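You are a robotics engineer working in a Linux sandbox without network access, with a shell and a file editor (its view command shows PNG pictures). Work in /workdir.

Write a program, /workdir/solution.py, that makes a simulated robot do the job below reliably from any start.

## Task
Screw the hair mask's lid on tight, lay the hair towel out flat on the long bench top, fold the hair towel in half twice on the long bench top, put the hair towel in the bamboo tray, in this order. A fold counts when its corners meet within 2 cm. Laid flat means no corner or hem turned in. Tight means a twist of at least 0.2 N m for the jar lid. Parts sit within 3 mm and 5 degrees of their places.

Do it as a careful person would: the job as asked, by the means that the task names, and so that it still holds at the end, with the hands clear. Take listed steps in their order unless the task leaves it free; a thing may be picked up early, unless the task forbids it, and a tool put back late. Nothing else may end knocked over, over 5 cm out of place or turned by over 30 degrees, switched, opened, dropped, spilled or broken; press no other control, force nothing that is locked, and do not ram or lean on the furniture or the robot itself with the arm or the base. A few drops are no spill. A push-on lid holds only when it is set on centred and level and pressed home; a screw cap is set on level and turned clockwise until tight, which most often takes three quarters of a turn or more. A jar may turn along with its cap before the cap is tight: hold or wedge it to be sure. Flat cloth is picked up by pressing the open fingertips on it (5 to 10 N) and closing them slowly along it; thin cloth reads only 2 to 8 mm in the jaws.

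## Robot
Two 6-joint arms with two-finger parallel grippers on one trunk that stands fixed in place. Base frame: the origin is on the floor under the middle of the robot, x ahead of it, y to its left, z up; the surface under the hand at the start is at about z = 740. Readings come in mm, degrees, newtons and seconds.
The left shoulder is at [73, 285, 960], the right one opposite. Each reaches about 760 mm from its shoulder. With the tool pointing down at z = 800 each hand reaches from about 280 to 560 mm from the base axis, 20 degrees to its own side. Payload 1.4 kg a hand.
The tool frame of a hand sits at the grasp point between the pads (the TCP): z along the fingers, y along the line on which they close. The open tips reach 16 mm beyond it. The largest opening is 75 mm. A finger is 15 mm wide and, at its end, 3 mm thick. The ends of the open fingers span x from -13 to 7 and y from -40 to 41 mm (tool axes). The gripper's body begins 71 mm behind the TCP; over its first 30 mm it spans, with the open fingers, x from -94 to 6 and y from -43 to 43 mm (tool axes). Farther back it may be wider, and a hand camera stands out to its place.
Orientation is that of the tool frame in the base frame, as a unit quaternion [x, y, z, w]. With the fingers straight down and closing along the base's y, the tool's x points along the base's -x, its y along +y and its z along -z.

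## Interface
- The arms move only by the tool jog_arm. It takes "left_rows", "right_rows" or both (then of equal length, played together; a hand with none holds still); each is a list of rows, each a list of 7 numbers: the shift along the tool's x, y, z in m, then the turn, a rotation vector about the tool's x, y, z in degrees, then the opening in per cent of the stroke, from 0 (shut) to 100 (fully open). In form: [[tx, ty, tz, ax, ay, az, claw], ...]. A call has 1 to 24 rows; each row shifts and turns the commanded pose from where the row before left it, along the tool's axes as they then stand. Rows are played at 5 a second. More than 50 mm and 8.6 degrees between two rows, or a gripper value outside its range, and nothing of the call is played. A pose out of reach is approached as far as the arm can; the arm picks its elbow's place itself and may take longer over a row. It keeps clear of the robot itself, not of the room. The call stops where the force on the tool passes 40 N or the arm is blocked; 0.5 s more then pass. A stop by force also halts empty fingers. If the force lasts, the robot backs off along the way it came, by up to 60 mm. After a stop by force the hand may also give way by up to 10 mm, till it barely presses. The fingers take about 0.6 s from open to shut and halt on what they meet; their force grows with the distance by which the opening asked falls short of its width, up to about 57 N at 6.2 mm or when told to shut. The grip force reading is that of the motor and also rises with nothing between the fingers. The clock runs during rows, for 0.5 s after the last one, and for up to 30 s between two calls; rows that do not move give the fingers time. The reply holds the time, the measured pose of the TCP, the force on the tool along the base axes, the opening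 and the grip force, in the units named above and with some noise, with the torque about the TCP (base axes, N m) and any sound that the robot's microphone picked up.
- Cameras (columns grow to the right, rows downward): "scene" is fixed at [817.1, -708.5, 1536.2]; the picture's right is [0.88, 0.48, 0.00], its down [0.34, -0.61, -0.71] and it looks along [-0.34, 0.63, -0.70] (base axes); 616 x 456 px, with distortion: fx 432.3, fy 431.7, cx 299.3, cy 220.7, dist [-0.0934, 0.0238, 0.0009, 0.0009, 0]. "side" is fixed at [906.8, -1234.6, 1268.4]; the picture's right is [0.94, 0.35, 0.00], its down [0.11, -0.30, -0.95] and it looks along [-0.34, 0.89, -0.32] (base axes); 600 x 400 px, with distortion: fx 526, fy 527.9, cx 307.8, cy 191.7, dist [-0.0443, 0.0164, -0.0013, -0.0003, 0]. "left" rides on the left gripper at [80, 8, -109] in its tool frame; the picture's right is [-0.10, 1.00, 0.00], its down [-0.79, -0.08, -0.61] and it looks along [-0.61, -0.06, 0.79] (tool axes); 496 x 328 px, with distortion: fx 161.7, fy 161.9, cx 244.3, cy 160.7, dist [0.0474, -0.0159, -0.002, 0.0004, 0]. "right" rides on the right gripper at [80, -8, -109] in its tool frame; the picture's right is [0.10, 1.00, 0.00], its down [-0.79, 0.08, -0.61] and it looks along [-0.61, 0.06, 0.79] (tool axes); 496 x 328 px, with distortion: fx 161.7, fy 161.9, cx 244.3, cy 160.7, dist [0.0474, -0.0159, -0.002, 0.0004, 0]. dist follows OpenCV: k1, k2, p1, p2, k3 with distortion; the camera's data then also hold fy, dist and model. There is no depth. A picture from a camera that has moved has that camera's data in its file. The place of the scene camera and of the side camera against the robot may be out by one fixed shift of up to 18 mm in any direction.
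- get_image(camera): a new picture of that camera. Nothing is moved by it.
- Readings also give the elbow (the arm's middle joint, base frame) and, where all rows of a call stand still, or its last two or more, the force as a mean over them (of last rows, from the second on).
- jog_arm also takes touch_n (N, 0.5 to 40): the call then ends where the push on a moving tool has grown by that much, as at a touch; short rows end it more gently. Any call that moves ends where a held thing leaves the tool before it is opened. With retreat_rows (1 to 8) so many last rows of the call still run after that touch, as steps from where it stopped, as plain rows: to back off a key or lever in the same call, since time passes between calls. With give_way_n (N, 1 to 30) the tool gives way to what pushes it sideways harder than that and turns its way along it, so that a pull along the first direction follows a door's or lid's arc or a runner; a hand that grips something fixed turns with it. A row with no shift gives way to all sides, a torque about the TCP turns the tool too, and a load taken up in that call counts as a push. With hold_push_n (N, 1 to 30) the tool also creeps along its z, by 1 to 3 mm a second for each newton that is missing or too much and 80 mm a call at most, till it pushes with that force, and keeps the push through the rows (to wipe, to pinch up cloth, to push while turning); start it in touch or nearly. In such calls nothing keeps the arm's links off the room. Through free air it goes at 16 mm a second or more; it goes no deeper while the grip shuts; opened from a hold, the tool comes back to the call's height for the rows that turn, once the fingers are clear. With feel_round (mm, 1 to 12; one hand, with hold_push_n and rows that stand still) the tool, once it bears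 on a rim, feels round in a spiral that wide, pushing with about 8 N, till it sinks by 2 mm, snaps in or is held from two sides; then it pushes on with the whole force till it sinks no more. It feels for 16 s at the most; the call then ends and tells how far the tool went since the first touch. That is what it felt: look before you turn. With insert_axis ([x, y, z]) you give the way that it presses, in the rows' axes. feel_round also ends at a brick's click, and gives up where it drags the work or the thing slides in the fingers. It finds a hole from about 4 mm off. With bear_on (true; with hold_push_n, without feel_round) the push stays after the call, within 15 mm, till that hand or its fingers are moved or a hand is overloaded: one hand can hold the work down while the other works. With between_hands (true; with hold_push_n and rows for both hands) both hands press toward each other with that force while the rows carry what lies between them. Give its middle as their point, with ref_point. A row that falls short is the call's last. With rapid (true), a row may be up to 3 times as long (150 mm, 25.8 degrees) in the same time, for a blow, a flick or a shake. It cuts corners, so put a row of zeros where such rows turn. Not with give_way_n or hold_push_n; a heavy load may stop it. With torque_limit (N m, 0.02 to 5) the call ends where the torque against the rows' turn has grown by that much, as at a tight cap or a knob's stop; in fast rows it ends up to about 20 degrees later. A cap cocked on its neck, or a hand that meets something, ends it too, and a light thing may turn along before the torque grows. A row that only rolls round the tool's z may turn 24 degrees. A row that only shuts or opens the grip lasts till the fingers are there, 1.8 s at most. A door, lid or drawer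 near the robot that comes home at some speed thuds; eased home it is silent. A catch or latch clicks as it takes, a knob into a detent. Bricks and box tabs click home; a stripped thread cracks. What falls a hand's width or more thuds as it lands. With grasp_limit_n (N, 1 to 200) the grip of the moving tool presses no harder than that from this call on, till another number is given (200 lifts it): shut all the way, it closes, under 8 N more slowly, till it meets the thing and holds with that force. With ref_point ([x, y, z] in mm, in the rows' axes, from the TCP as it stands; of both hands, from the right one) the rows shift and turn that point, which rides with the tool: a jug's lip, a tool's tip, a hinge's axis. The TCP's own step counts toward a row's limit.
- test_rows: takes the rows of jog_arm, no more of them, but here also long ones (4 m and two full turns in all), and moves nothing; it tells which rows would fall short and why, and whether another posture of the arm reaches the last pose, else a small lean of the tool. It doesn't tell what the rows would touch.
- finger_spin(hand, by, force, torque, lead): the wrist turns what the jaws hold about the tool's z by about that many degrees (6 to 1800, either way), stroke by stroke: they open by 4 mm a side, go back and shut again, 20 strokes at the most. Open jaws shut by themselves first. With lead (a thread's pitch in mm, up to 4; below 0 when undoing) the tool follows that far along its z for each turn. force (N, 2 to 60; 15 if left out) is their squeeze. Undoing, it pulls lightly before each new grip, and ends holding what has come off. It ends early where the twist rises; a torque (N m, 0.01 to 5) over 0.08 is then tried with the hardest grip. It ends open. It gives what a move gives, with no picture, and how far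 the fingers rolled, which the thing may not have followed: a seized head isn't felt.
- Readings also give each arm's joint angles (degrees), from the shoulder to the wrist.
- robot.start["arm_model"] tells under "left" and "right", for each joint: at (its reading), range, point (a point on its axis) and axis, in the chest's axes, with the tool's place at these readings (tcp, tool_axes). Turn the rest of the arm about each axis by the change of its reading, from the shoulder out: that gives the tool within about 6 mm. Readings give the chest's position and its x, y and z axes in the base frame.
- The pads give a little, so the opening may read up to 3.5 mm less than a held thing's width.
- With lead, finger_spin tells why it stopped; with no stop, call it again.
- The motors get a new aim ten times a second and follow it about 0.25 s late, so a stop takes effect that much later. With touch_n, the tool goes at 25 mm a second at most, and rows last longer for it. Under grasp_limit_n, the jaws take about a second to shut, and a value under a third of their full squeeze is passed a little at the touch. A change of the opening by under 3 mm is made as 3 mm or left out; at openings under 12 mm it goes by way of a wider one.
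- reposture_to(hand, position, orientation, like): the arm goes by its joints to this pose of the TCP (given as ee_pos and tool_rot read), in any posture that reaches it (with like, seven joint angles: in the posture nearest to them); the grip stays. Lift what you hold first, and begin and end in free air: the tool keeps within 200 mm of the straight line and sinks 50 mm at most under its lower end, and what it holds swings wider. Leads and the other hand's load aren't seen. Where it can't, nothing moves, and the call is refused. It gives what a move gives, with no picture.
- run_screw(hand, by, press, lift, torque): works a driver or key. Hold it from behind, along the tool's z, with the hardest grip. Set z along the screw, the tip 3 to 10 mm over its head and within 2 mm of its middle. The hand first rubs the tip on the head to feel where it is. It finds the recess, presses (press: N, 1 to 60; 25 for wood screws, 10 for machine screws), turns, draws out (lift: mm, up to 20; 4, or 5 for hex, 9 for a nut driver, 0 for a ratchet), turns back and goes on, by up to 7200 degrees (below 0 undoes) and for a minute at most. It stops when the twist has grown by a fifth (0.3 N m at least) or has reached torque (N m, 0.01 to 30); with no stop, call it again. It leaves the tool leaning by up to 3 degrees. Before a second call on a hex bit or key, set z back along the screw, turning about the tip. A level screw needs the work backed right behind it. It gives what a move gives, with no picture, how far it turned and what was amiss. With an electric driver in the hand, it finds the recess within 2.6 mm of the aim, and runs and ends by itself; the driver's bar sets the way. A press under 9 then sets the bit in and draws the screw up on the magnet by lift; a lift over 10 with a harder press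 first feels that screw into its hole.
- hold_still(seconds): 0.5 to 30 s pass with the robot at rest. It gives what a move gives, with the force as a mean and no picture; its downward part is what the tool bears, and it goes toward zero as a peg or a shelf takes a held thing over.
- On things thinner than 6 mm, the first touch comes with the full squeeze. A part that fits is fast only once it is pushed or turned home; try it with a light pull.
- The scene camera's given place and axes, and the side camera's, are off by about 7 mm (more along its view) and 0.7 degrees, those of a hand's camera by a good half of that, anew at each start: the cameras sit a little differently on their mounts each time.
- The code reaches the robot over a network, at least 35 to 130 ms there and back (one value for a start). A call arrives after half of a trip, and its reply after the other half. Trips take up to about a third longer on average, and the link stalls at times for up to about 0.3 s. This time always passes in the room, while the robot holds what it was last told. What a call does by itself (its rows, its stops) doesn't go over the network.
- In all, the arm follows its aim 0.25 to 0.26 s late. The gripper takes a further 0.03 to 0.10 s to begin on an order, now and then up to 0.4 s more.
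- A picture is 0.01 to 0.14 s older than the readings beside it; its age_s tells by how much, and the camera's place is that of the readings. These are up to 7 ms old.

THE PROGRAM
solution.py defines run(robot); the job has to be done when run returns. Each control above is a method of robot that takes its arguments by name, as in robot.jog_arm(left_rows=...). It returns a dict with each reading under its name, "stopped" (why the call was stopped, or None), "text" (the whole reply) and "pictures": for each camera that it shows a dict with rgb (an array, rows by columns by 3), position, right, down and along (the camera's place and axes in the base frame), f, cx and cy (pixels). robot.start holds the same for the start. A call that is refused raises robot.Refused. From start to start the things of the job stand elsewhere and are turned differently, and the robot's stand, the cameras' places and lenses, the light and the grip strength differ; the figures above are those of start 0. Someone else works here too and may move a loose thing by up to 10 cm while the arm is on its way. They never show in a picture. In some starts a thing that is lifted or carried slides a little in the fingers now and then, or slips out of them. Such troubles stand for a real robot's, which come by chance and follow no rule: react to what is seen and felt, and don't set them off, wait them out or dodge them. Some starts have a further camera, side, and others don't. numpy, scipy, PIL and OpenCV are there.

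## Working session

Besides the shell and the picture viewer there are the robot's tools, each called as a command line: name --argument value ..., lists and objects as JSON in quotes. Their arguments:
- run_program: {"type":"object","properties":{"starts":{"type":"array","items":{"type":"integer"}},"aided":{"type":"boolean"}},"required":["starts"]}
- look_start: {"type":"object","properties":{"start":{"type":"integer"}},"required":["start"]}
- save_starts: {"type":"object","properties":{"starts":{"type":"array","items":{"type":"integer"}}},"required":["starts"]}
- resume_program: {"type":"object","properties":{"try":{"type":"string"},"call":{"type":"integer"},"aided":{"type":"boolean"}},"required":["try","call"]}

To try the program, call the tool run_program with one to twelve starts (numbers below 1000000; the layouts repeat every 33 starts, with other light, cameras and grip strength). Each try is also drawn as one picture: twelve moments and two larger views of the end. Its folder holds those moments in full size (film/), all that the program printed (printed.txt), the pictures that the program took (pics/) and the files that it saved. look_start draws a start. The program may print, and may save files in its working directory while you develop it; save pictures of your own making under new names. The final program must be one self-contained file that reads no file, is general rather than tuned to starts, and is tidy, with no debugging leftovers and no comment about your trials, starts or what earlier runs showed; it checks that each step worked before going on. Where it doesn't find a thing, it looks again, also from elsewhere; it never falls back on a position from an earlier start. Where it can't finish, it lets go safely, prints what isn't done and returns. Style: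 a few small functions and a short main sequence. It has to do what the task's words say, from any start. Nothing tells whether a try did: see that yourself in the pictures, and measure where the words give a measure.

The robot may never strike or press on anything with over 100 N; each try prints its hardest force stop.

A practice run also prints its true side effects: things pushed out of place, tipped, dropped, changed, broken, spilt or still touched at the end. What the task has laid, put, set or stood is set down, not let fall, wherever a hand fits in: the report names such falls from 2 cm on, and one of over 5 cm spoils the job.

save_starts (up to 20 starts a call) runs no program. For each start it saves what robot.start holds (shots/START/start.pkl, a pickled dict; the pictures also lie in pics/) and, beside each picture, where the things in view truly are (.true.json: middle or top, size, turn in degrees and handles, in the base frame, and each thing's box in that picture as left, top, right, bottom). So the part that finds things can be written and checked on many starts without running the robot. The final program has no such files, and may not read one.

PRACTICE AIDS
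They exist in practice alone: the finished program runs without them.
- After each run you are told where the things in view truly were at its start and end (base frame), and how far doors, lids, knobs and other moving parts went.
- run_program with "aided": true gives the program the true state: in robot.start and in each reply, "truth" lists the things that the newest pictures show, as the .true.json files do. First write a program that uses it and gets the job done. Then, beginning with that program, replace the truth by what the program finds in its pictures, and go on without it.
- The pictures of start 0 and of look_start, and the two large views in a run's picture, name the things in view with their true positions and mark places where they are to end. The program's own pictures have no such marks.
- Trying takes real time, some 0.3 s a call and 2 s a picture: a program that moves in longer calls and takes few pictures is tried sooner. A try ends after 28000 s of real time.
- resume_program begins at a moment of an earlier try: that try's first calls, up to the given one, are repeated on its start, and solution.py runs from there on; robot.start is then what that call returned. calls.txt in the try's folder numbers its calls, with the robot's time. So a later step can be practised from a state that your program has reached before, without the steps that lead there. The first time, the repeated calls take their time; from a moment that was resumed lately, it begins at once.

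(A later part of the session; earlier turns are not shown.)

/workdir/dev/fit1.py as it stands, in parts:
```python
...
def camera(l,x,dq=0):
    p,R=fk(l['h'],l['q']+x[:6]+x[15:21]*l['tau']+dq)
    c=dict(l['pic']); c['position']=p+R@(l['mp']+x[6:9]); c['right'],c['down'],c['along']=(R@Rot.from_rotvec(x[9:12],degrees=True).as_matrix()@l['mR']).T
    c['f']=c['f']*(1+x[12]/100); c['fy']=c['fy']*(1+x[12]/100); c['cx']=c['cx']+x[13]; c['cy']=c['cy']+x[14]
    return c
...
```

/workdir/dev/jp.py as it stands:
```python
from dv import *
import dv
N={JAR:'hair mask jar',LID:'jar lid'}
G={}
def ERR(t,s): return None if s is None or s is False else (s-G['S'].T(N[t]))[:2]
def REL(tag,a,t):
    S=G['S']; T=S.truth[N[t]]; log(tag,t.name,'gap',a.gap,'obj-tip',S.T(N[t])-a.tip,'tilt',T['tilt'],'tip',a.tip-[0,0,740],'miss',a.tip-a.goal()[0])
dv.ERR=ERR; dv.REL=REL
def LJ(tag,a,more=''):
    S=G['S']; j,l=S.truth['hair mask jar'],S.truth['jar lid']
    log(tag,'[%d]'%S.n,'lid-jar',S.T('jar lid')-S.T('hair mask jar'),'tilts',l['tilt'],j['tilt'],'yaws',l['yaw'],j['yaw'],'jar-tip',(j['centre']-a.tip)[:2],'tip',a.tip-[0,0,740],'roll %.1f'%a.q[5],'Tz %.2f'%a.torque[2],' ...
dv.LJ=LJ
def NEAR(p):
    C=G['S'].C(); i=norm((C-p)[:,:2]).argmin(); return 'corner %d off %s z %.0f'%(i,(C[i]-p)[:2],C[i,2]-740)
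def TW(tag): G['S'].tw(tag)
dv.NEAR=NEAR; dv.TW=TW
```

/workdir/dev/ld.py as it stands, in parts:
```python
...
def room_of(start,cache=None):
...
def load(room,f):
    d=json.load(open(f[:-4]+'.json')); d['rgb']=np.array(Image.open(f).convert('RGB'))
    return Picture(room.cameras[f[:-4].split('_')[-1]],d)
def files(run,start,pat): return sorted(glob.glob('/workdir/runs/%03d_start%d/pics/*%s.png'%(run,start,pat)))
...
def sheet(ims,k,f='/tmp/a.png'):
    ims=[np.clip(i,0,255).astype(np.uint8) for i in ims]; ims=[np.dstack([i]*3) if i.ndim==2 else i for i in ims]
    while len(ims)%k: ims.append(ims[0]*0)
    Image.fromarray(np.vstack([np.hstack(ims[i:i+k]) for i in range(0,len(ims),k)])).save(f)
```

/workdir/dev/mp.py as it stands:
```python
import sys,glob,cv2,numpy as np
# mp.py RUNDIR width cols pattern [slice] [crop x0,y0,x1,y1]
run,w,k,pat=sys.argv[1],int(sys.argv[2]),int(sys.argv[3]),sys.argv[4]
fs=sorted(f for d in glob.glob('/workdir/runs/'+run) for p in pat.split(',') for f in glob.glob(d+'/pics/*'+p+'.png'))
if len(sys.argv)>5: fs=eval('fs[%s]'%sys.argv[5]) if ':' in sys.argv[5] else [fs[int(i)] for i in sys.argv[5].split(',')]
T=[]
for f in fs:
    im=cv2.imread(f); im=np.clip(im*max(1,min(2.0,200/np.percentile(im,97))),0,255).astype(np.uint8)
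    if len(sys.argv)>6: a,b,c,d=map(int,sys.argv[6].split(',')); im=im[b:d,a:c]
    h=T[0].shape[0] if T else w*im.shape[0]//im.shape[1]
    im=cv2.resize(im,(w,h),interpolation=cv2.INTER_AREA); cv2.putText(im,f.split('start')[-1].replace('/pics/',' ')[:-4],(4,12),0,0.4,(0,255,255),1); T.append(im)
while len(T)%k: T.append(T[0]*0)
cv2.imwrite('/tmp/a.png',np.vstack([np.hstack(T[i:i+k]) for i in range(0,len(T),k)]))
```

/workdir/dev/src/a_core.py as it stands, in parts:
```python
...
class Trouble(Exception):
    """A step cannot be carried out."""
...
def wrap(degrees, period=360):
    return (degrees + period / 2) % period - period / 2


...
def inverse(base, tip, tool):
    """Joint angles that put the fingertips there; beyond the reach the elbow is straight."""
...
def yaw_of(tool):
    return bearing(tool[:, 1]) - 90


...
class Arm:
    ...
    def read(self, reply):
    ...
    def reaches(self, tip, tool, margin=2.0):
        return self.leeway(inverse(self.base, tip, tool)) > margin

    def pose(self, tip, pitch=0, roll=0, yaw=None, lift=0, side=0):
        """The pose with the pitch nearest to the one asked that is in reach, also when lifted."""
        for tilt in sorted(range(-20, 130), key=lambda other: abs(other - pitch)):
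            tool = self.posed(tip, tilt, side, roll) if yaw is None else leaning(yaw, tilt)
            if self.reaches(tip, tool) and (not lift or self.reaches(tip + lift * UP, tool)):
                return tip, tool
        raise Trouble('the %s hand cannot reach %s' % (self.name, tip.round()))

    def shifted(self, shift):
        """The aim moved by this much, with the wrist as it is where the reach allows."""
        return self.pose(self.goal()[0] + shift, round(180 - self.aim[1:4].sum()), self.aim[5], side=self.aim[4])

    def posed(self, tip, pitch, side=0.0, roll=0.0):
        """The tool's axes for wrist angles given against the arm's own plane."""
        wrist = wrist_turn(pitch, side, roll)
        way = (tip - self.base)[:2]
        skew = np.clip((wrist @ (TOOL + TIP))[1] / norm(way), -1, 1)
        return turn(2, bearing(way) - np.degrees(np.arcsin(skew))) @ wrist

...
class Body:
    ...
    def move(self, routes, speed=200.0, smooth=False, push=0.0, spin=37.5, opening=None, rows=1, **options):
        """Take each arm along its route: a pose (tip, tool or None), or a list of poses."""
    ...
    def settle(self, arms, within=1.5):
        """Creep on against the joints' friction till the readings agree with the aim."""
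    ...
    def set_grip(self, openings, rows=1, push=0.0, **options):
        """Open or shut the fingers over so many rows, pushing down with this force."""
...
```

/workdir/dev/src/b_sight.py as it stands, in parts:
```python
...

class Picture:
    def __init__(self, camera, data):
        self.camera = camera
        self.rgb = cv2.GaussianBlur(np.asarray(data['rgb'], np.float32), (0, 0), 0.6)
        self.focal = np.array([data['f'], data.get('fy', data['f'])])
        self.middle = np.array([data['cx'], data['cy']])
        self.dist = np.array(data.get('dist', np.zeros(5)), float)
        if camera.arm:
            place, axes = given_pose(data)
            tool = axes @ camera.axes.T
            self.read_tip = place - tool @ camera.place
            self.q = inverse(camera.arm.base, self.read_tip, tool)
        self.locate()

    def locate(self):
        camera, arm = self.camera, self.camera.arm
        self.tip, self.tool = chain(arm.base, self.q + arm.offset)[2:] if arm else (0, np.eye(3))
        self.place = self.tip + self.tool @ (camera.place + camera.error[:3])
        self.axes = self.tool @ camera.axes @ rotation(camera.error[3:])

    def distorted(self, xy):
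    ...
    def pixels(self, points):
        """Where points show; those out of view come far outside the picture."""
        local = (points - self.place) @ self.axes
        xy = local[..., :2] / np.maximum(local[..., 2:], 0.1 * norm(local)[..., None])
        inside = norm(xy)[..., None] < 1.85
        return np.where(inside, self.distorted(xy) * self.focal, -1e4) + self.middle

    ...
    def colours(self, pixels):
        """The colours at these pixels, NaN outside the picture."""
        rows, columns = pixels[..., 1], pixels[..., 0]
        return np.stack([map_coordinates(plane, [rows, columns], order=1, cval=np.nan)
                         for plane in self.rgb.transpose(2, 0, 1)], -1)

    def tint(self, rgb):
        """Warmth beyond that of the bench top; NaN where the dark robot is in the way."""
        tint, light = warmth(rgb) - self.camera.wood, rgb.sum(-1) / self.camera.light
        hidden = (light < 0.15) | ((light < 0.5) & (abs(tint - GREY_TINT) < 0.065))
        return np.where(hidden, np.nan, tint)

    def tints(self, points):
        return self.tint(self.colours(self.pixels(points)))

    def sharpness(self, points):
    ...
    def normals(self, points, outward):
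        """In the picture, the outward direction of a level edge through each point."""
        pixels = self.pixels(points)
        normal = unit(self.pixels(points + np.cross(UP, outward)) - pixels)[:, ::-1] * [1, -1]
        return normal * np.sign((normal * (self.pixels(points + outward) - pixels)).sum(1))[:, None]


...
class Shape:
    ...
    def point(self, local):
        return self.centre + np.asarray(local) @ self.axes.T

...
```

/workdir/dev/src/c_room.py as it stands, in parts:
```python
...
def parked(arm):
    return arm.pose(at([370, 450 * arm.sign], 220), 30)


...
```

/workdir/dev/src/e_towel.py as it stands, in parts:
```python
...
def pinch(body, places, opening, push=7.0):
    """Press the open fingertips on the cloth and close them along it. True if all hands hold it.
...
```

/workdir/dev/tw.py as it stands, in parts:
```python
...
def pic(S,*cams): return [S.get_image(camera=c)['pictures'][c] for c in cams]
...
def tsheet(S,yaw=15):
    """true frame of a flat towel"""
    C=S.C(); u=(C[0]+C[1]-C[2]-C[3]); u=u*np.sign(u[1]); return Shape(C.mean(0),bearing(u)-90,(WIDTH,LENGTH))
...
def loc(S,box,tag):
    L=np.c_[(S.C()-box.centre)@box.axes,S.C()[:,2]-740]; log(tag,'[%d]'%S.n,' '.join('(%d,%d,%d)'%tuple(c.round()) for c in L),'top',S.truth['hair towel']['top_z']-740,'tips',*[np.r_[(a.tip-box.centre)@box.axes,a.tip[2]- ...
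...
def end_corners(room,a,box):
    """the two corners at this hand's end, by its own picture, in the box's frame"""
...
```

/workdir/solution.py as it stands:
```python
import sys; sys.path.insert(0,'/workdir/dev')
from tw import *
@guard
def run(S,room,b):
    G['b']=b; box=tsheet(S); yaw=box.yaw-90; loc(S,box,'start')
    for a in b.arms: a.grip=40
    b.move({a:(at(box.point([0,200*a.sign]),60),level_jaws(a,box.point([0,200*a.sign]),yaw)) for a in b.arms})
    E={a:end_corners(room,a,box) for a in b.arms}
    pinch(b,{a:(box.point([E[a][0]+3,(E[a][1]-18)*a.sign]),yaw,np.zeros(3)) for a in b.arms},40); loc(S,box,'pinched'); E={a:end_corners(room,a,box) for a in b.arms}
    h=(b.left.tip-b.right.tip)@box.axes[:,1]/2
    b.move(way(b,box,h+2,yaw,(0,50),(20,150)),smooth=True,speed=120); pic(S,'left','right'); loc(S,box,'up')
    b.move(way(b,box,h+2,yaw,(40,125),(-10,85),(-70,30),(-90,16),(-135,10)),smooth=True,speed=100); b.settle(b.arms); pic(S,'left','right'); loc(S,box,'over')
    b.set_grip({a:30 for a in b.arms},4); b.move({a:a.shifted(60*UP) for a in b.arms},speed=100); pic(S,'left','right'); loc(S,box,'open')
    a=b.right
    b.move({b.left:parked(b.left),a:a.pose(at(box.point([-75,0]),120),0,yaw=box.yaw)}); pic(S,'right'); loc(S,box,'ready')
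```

View /tmp/a.png

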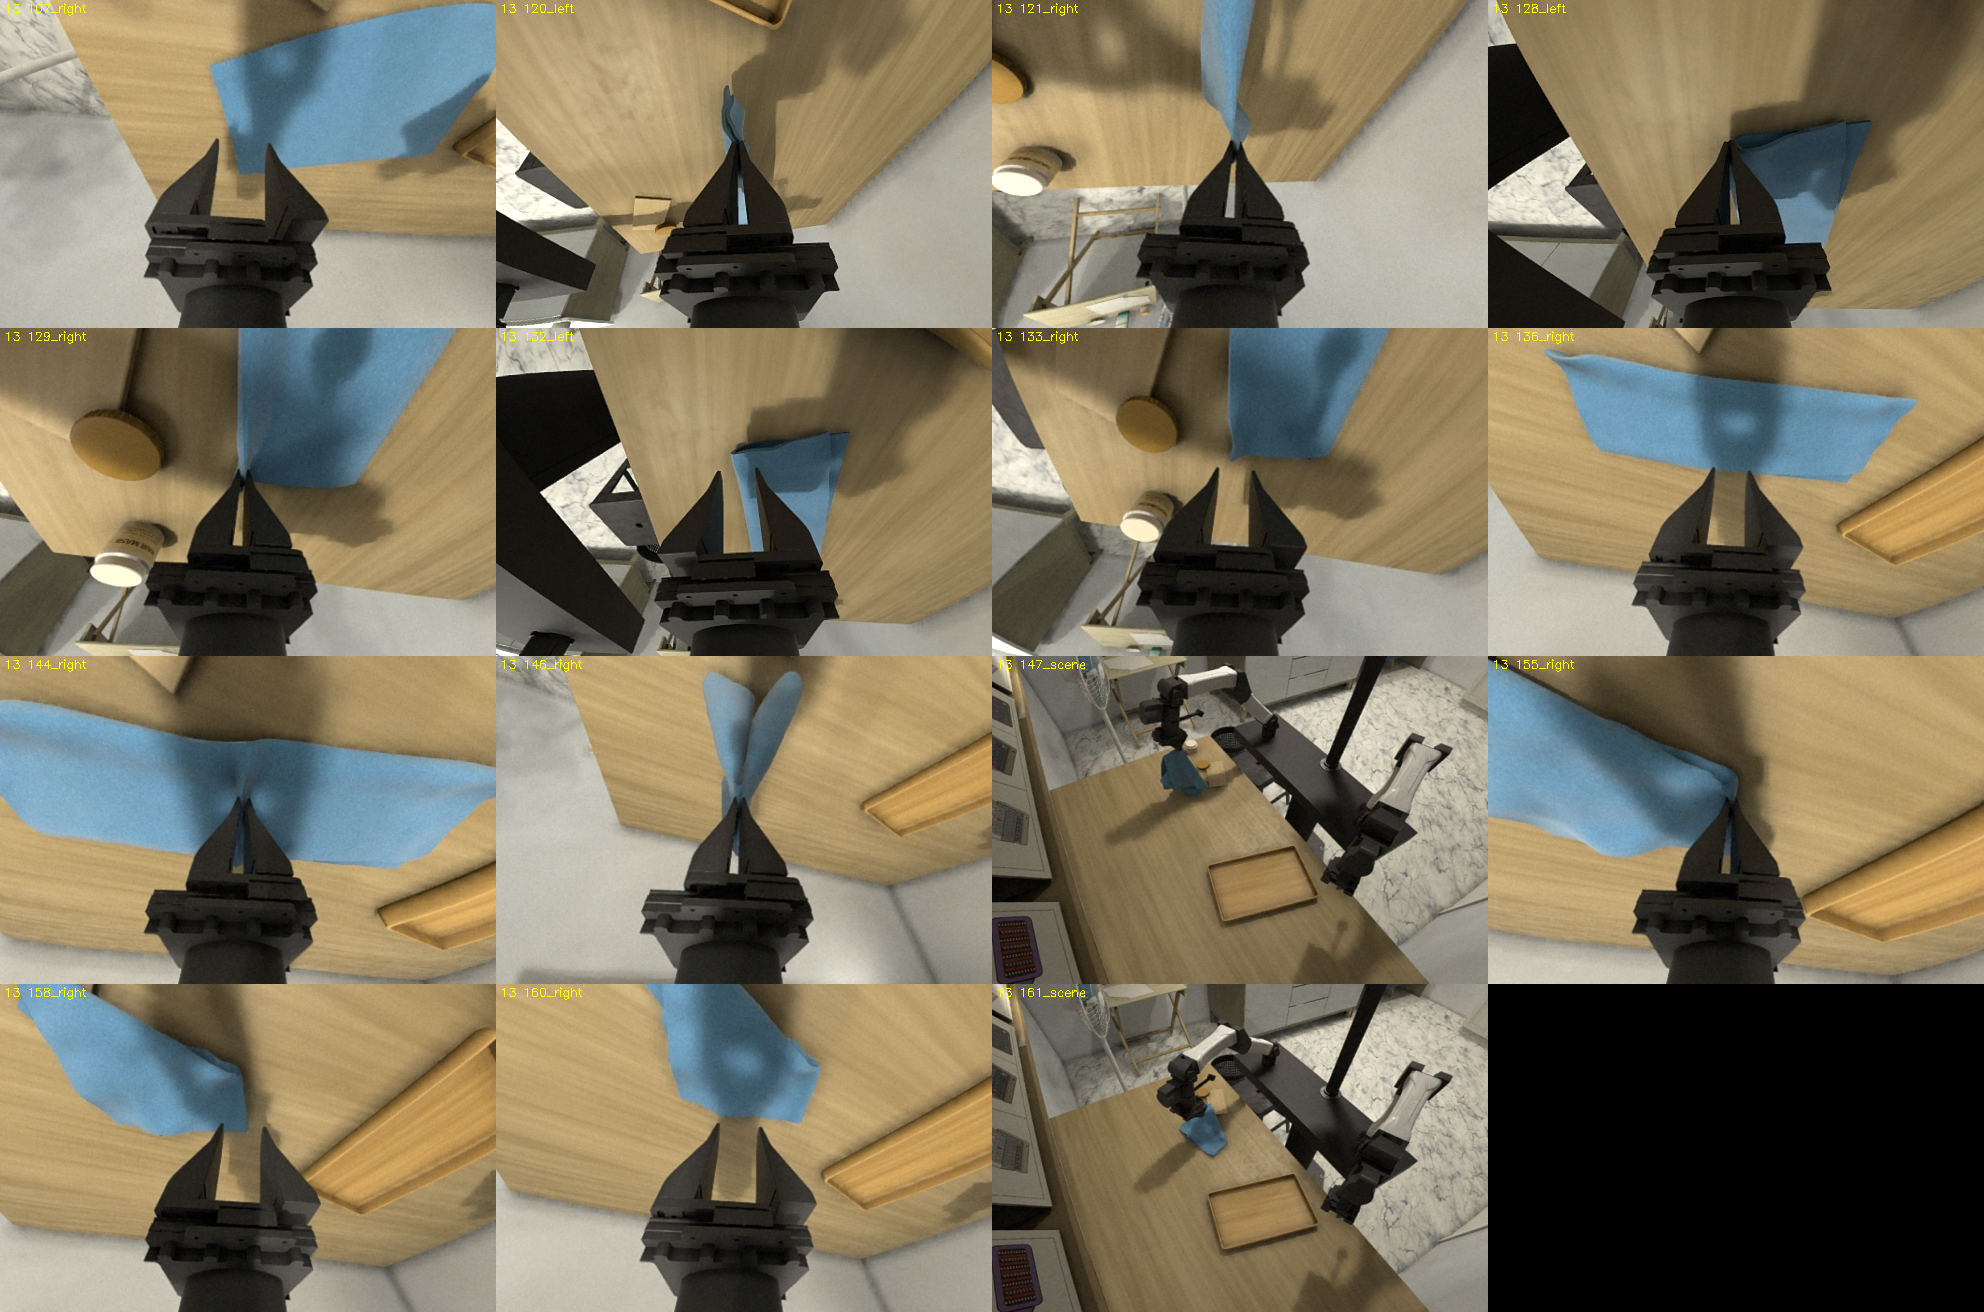

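```bash
cd /workdir; cat dev/fake.py; sed -i '1a import os; os.path.exists("/tmp/a.png") and os.remove("/tmp/a.png")' dev/mp.py; sed -i 's/,200\*a.sign\]),60),level/,200*a.sign]),42),level/' solution.py
```

```text
"""kinematic stand-in for the robot: replays pictures, to catch plain errors and reach failures"""
from dv import *
class Fake:
    class Refused(Exception): pass
    def __init__(s,start):
        s.start=start; s.r={k:v for k,v in start.items() if k!='pictures'}; s.r['stopped']=None; s.r['text']=''; s.t=0
    def jog_arm(s,left_rows=None,right_rows=None,**k):
        if left_rows and right_rows: assert len(left_rows)==len(right_rows)
        for n,rows in(('left',left_rows),('right',right_rows)):
            if not rows: continue
            assert len(rows)<=24
            p=np.array(s.r[n+'_ee_pos']); R=Rotation.from_quat(s.r[n+'_tool_rot']).as_matrix()
            for r in rows: p=p+R@r[:3]*1000; R=R@rotation(r[3:6])
            s.r[n+'_ee_pos']=p; s.r[n+'_tool_rot']=Rotation.from_matrix(R).as_quat(); s.r[n+'_finger_gap']=max(r[6]*.75,s.hold)
        s.r['stopped']='torque' if 'torque_limit' in k else None; s.r['right_wrist_torque']=[0,0,.7]; s.t+=len(left_rows or right_rows)/5+.6; s.r['time_s']=s.t
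        return dict(s.r)
    hold=56
    def hold_still(s,seconds): return dict(s.r)
    def get_image(s,camera): return {'pictures':{camera:s.start['pictures'][camera]}}
    def test_rows(s,**k): return {'text':''}
```

resume_program --try "runs/029_start13" --call 82 --aided true

```text
start 13: the program ran to its end; ended at 170 s after 30 calls; force stops 0; side effects: none; picture: runs/036_start13/film.png
truly, at the start (base frame, mm): hair mask jar middle [363.0, -487.0, 768.0], turned 156.0 degrees; jar lid middle [368.0, -353.0, 753.0], turned -7.0 degrees; hair towel middle [632.0, -355.0, 760.0], its own corners [[559.0, -262.0, 743.0], [686.0, -261.0, 743.0], [757.0, -326.0, 752.0], [597.0, -461.0, 750.0]], 28% lying open; long bench top top [635.0, 135.0, 740.0], turned -90.0 degrees; towel basket top [472.0, 290.0, 745.0], turned -104.0 degrees; jar board middle [343.0, -277.0, 744.0], turned -111.0 degrees; bamboo tray middle [472.0, 290.0, 755.0], turned -104.0 degrees
truly, at the end (base frame, mm): hair mask jar middle [363.0, -487.0, 768.0], turned 156.0 degrees; jar lid middle [368.0, -354.0, 753.0], turned -7.0 degrees; hair towel middle [489.0, -17.0, 749.0], its own corners [[468.0, 149.0, 767.0], [462.0, 125.0, 749.0], [695.0, -151.0, 743.0], [443.0, -240.0, 743.0]], 67% lying open; long bench top top [635.0, 135.0, 740.0], turned -90.0 degrees; towel basket top [472.0, 290.0, 745.0], turned -104.0 degrees; jar board middle [343.0, -277.0, 744.0], turned -111.0 degrees; bamboo tray middle [472.0, 290.0, 755.0], turned -104.0 degrees
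```

```bash
cd /workdir; cat runs/036_start13/log.txt | cut -c1-220; tail -3 runs/036_start13/calls.txt | cut -c1-200; python dev/mp.py 036_start13 400 4 left,right 4:
```

```text
start [4] (-131,219,3) (131,214,3) (126,-216,8) (-126,-217,3) top 11.0 tips [-99. 180. 167.  44.] [ -90. -168.  172.   44.]
  end left -137 129 mid -4.4 u [211. 209.] true [-131.  131.] [219. 214.]
  end right -100 100 mid -0.0 u [370. 328.] true [-126.  126.] [-216. -217.]
pinch [('left', 5.9, 2), ('right', 0.0, 44)]
pinched [12] (-115,224,3) (113,215,3) (126,-216,8) (-131,-214,3) top 12.0 tips [ -4. 194.  -1.   6.] [   1. -324.    7.    0.]
  end left -123 105 mid -9.2 u [218. 212.] true [-115.  113.] [224. 215.]
  end right -67 85 mid 9.2 u [218. 225.] true [-131.  126.] [-216. -214.]
up [17] (41,289,33) (11,257,37) (122,-112,4) (-142,-81,3) top 156.0 tips [ 21. 259. 147.   6.] [  19. -262.  156.    0.]
over [24] (-23,280,37) (-29,265,12) (133,-62,3) (-133,-86,3) top 37.0 tips [-135.  262.   10.    6.] [-139. -259.    7.    0.]
open [28] (-14,285,27) (-26,263,9) (133,-61,3) (-133,-86,3) top 39.0 tips [-137.  261.   69.   30.] [-137. -260.   73.   30.]
ready [30] (-14,285,27) (-26,263,9) (133,-61,3) (-133,-86,3) top 39.0 tips [-33. 599. 221.  30.] [-76.   2. 124.  30.]
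110 166.5 s get_image
111 170.3 s jog_arm
112 170.4 s get_image
```

View /tmp/a.png

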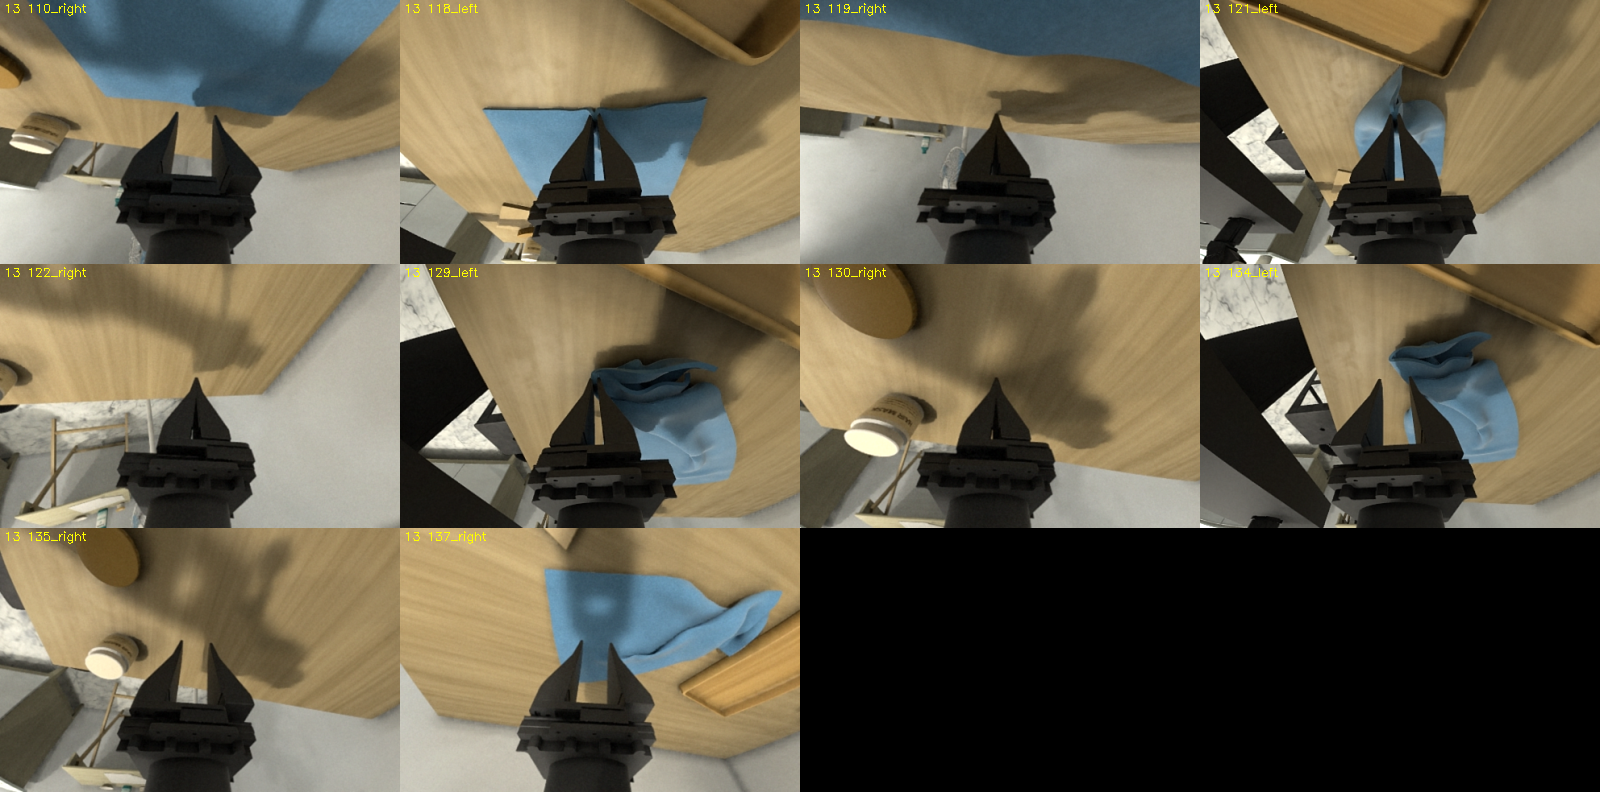

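```bash
cd /workdir; export OMP_NUM_THREADS=1; cat > dev/t_mask.py <<'E'
from ld import *
room=room_of(13); ims=[]
for run,pat,gap in((36,'110_right',40),(36,'109_left',40),(36,'118_left',6),(36,'122_right',0),(34,'158_right',36),(29,'00[0-4]_left',75)):
    f=files(run,13,pat)[0]; p=load(room,f); im=np.clip(p.rgb*1.5,0,255).astype(np.uint8); im=cv2.resize(im,None,fx=2,fy=2)
    for k in(-1,1):
        pts=np.array([[9,gap/2-1,2],[9,gap/2+5,2],[14,gap/2+33,-68],[14,gap/2+30,-95],[14,gap/2-1,-95],[-10,gap/2-1,2]])*[1,k,1]
        px=p.pixels(p.tip+pts@p.tool.T); cv2.polylines(im,[(px*2).astype(np.int32)],True,(255,0,0),1)
    pts=np.array([[10,-48,-80],[10,48,-80],[-94,48,-85],[-94,-48,-85]]); px=p.pixels(p.tip+pts@p.tool.T); cv2.polylines(im,[(px*2).astype(np.int32)],True,(0,255,0),1)
    ims.append(im[240:,240:760])
    if pat=='110_right': print(p.rgb[190,185],p.rgb[190,290],p.rgb[60,240],p.rgb[125,250],p.camera.light)
sheet(ims,3)
E
python dev/t_mask.py
```

```text
[14.5 16.8 15.5] [14.2 14.5 14.4] [33.9 48.8 58.2] [32.2 46.6 55.1] 261.25006
```

View /tmp/a.png

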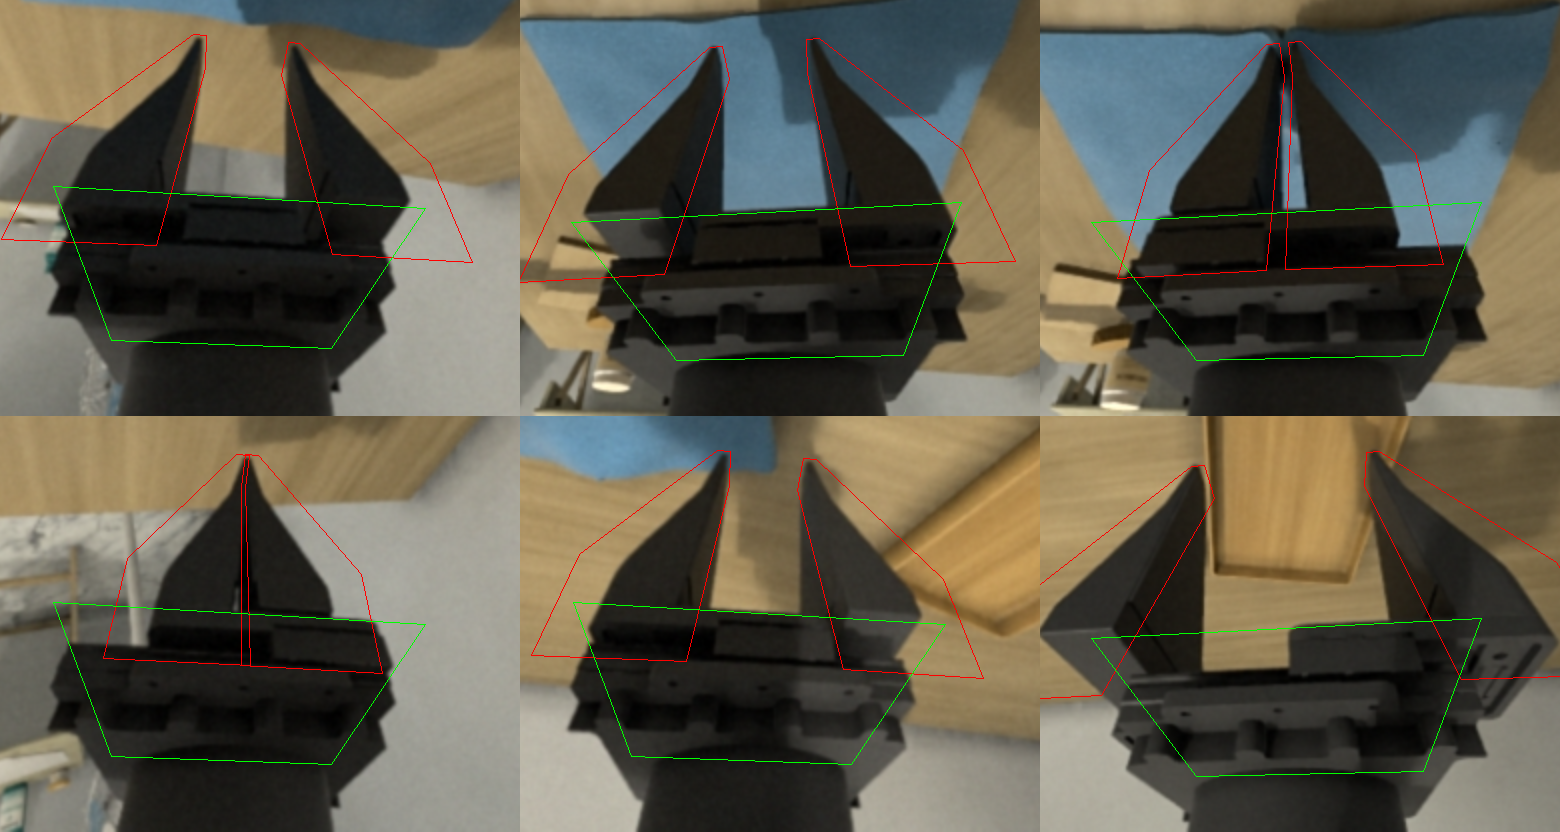

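```bash
cd /workdir; export OMP_NUM_THREADS=1; python - <<'E'
import re
f='dev/src/b_sight.py'; s=open(f).read()
s=s.replace("""            self.q = inverse(camera.arm.base, self.read_tip, tool)
        self.locate()
""","""            self.q = inverse(camera.arm.base, self.read_tip, tool)
        self.locate()
        self.hand = np.zeros(self.rgb.shape[:2], np.uint8)
        if camera.arm:
            finger = FINGER + [0, camera.arm.gap / 2, 0]
            for part in finger, finger * [1, -1, 1], PALM:
                outline = self.pixels(self.tip + part @ self.tool.T).round().astype(np.int32)
                cv2.fillConvexPoly(self.hand, cv2.convexHull(outline), 1)
""")
s=s.replace("""class Picture:
""","""# Corners of the parts of a hand that its own camera sees, in tool axes from the fingertips.
FINGER = np.array([[9, -1, 2], [9, 5, 2], [12, 25, -62], [12, 25, -95], [-35, -1, -85]])
PALM = np.array([[12, y, z] for y in (-44, 44) for z in (-79, -120)])


class Picture:
""")
s=s.replace("""        return self.tint(self.colours(self.pixels(points)))
""","""        pixels = self.pixels(points)
        hidden = map_coordinates(self.hand, [pixels[..., 1], pixels[..., 0]], order=0)
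        return np.where(hidden, np.nan, self.tint(self.colours(pixels)))
""")
open(f,'w').write(s)
E
grep -n "tints" dev/src/*.py
cat > dev/t_mask.py <<'E'
from ld import *
room=room_of(13); ims=[]
for run,pat,gap in((36,'110_right',40),(36,'118_left',6),(29,'00[0-4]_left',75)):
    for a in room.body.arms: a.gap=gap
    f=files(run,13,pat)[0]; p=load(room,f); im=np.clip(p.rgb*1.5,0,255).astype(np.uint8); im[...,0]|=p.hand*100
    ims.append(im[120:,60:440])
sheet(ims,3)
E
python dev/t_mask.py
```

```text
dev/src/b_sight.py:98:    def tints(self, points):
dev/src/b_sight.py:188:    return lambda picture, points: np.clip(1.4 - 3 * abs(picture.tints(points) / tint - 1), -1, 1)
dev/src/e_towel.py:31:    return np.clip((TOWEL_TINT / 2 - 0.01 - picture.tints(points)) / 0.06, -1, 1)
```

View /tmp/a.png

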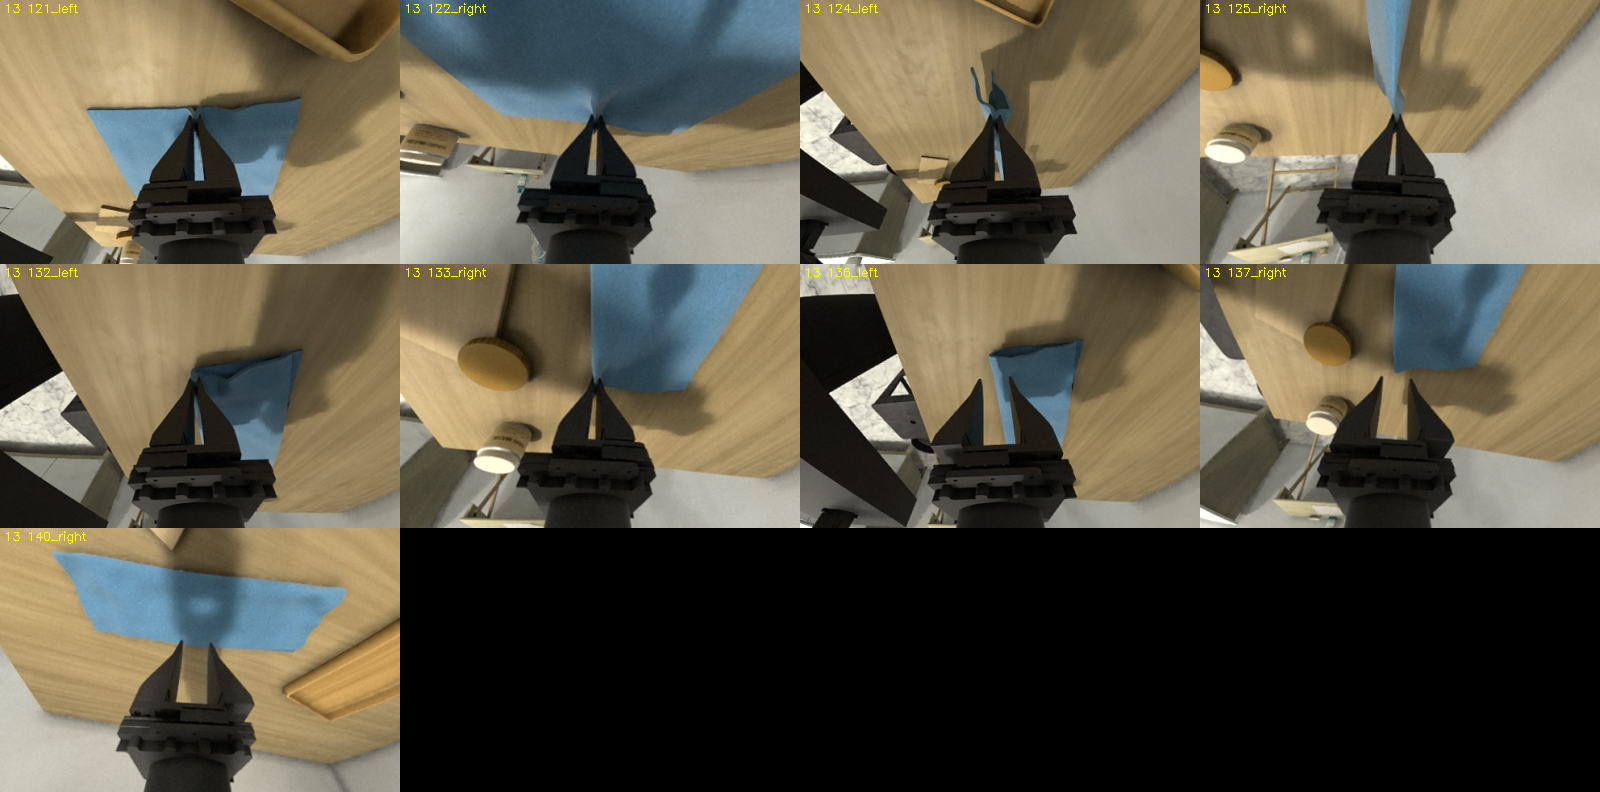

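resume_program --try "runs/029_start13" --call 82 --aided true

```text
start 13: the program ran to its end; ended at 168 s after 33 calls; force stops 0; side effects: none; picture: runs/037_start13/film.png
truly, at the start (base frame, mm): hair mask jar middle [363.0, -487.0, 768.0], turned 156.0 degrees; jar lid middle [368.0, -353.0, 753.0], turned -7.0 degrees; hair towel middle [632.0, -355.0, 760.0], its own corners [[559.0, -262.0, 743.0], [686.0, -261.0, 743.0], [757.0, -326.0, 752.0], [597.0, -461.0, 750.0]], 28% lying open; long bench top top [635.0, 135.0, 740.0], turned -90.0 degrees; towel basket top [472.0, 290.0, 745.0], turned -104.0 degrees; jar board middle [343.0, -277.0, 744.0], turned -111.0 degrees; bamboo tray middle [472.0, 290.0, 755.0], turned -104.0 degrees
truly, at the end (base frame, mm): hair mask jar middle [363.0, -487.0, 768.0], turned 156.0 degrees; jar lid middle [368.0, -354.0, 753.0], turned -7.0 degrees; hair towel middle [480.0, -139.0, 747.0], its own corners [[493.0, 84.0, 743.0], [480.0, 83.0, 748.0], [588.0, -333.0, 747.0], [553.0, -343.0, 743.0]], 50% lying open; long bench top top [635.0, 135.0, 740.0], turned -90.0 degrees; towel basket top [472.0, 290.0, 745.0], turned -104.0 degrees; jar board middle [343.0, -277.0, 744.0], turned -111.0 degrees; bamboo tray middle [472.0, 290.0, 755.0], turned -104.0 degrees
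```

```bash
cd /workdir; cat runs/037_start13/log.txt | cut -c1-220; tail -1 runs/037_start13/calls.txt | cut -c1-200; python dev/mp.py 037_start13 400 4 left,right 5:
```

```text
start [4] (-131,219,3) (131,214,3) (126,-216,8) (-126,-217,3) top 11.0 tips [-99. 180. 167.  44.] [ -90. -168.  172.   44.]
  end left -137 127 mid -4.9 u [212. 210.] true [-131.  131.] [219. 214.]
  end right -129 134 mid 2.5 u [216. 221.] true [-126.  126.] [-216. -217.]
pinch [('left', 5.9, 1), ('right', 5.4, 28)]
pinched [15] (-113,221,3) (108,214,3) (114,-219,3) (-111,-214,3) top 18.0 tips [ -4. 193.  -0.   6.] [   2. -200.    8.    5.]
  end left -120 101 mid -9.1 u [216. 210.] true [-113.  108.] [221. 214.]
  end right -114 117 mid 1.5 u [216. 229.] true [-111.  114.] [-219. -214.]
up [20] (1,221,38) (36,217,54) (40,-200,34) (16,-210,33) top 165.0 tips [ 21. 195. 154.   6.] [  16. -195.  151.    4.]
over [27] (-14,219,3) (-28,220,8) (-16,-215,7) (-52,-214,3) top 33.0 tips [-133.  196.   11.    6.] [-131. -199.   16.    4.]
open [31] (-6,216,3) (-19,218,8) (-15,-212,7) (-51,-213,3) top 26.0 tips [-135.  199.   68.   30.] [-138. -200.   74.   30.]
ready [33] (-6,216,3) (-19,218,8) (-15,-212,7) (-51,-213,3) top 25.0 tips [-32. 599. 219.  30.] [-75.  -3. 126.  30.]
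115 168.2 s get_image
```

```bash
cd /workdir; python dev/mp.py 037_start13 500 4 left,right 5:13 130,60,400,240
```

```text
(no output)
```

View /tmp/a.png

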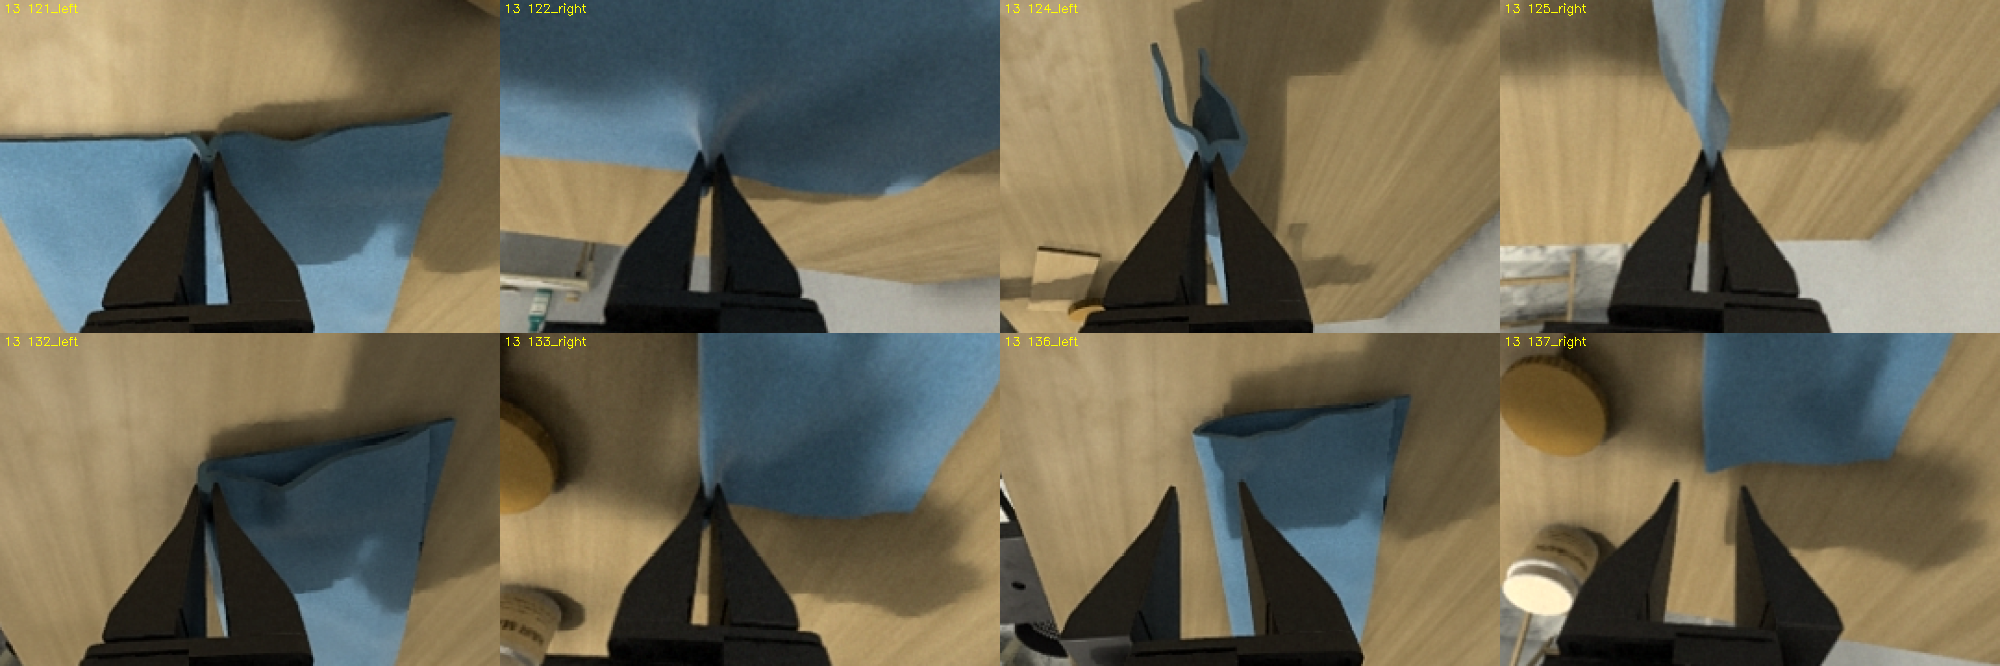

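```bash
cd /workdir; cat >> dev/tw.py <<'E'
def rolled(a,p,yaw,pitch=0):
    """jaws across the yaw as nearly as the roll allows"""
    for tilt in sorted(range(-20,90),key=lambda t:abs(t-pitch)):
        roll=0
        for _ in range(4): roll=np.clip(roll+wrap(yaw-yaw_of(a.posed(p,tilt,0,roll))),-111,111)
        tool=a.posed(p,tilt,0,roll)
        if a.reaches(p,tool): return p,tool
    raise Trouble('no reach %s'%p)
def way(b,box,half,*stops):
    return {a:[rolled(a,at(box.point([x,half*a.sign]),h),box.yaw-90*a.sign) for x,h in stops] for a in b.arms}
E
cat > solution.py <<'E'
import sys; sys.path.insert(0,'/workdir/dev')
from tw import *
@guard
def run(S,room,b):
    G['b']=b; box=tsheet(S); loc(S,box,'start')
    for a in b.arms: a.grip=40
    b.move(way(b,box,204,(0,42)),spin=60)
    E={a:end_corners(room,a,box) for a in b.arms}
    pinch(b,{a:(box.point([E[a][0]+2,(E[a][1]-12)*a.sign]),box.yaw-90*a.sign,np.zeros(3)) for a in b.arms},40); loc(S,box,'pinched'); E={a:end_corners(room,a,box) for a in b.arms}
    h=(b.left.tip-b.right.tip)@box.axes[:,1]/2
    b.move(way(b,box,h+3,(0,50),(20,150),(90,150)),smooth=True,speed=120); pic(S,'left','right'); loc(S,box,'up')
    b.move(way(b,box,h+3,(80,132),(-20,102)),speed=100); pic(S,'left','right'); loc(S,box,'brushed')
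    b.move(way(b,box,h+3,(-60,75),(-110,22),(-135,10)),speed=100); b.settle(b.arms); pic(S,'left','right'); loc(S,box,'over')
    b.set_grip({a:30 for a in b.arms},4); b.move({a:a.shifted(40*UP) for a in b.arms},speed=100); pic(S,'left','right'); loc(S,box,'open')
    a=b.right
    b.move({b.left:parked(b.left),a:a.pose(at(box.point([-75,0]),120),0,yaw=box.yaw)},spin=60); pic(S,'right'); loc(S,box,'ready')
E
```

```text
(no output)
```

resume_program --try "runs/029_start13" --call 82 --aided true

```text
start 13: the program ran to its end; ended at 171 s after 38 calls; force stops 0; side effects: none; picture: runs/038_start13/film.png
truly, at the start (base frame, mm): hair mask jar middle [363.0, -487.0, 768.0], turned 156.0 degrees; jar lid middle [368.0, -353.0, 753.0], turned -7.0 degrees; hair towel middle [632.0, -355.0, 760.0], its own corners [[559.0, -262.0, 743.0], [686.0, -261.0, 743.0], [757.0, -326.0, 752.0], [597.0, -461.0, 750.0]], 28% lying open; long bench top top [635.0, 135.0, 740.0], turned -90.0 degrees; towel basket top [472.0, 290.0, 745.0], turned -104.0 degrees; jar board middle [343.0, -277.0, 744.0], turned -111.0 degrees; bamboo tray middle [472.0, 290.0, 755.0], turned -104.0 degrees
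truly, at the end (base frame, mm): hair mask jar middle [363.0, -487.0, 768.0], turned 156.0 degrees; jar lid middle [368.0, -354.0, 753.0], turned -7.0 degrees; hair towel middle [489.0, -150.0, 746.0], its own corners [[483.0, 68.0, 743.0], [494.0, 79.0, 745.0], [618.0, -334.0, 743.0], [579.0, -357.0, 746.0]], 55% lying open; long bench top top [635.0, 135.0, 740.0], turned -90.0 degrees; towel basket top [472.0, 290.0, 745.0], turned -104.0 degrees; jar board middle [343.0, -277.0, 744.0], turned -111.0 degrees; bamboo tray middle [472.0, 290.0, 755.0], turned -104.0 degrees
```

```bash
cd /workdir; cat runs/038_start13/log.txt | cut -c1-220; tail -1 runs/038_start13/calls.txt | cut -c1-200; python dev/mp.py 038_start13 450 4 left,right 5:15 130,60,400,240
```

```text
start [4] (-131,219,3) (131,214,3) (126,-216,8) (-126,-217,3) top 11.0 tips [-99. 180. 167.  44.] [ -90. -168.  172.   44.]
   SHORT 5 right row 10: the arm can't take that pose from this posture
  end left -139 123 mid -7.8 u [214. 213.] true [-131.  131.] [219. 214.]
  end right -130 132 mid 1.2 u [214. 213.] true [-126.  126.] [-216. -217.]
   SHORT 8 right row 1: the arm can't take that pose from this posture
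   STOP 15 stopped in row 7 (right hand): the held thing left the tool; the commanded pose 
pinch [('left', 3.4, 0), ('right', 1.9, 29)]
pinched [17] (-115,219,3) (113,216,3) (122,-221,4) (-119,-218,3) top 17.0 tips [ -8. 200.  -2.   3.] [  -6. -198.    7.    2.]
  end left -124 104 mid -10.1 u [216. 213.] true [-115.  113.] [219. 216.]
  end right -121 125 mid 1.8 u [218. 218.] true [-119.  122.] [-221. -218.]
up [22] (87,207,28) (113,211,39) (161,-165,33) (118,-221,39) top 162.0 tips [ 88. 199. 145.   3.] [  92. -198.  145.    2.]
brushed [25] (35,209,3) (41,218,3) (88,-206,24) (32,-230,4) top 116.0 tips [-17. 195. 101.   3.] [ -22. -199.   90.    2.]
over [32] (-23,205,3) (-11,213,4) (-23,-126,19) (-35,-234,8) top 35.0 tips [-132.  199.   10.    3.] [-132. -203.   11.    2.]
open [36] (-19,203,3) (-6,211,5) (14,-220,4) (-29,-233,6) top 28.0 tips [-134.  202.   45.   30.] [-134. -203.   44.   30.]
ready [38] (-19,203,3) (-6,211,5) (14,-220,3) (-29,-233,6) top 27.0 tips [-37. 603. 216.  30.] [-76.   2. 113.  30.]
120 171.0 s get_image
```

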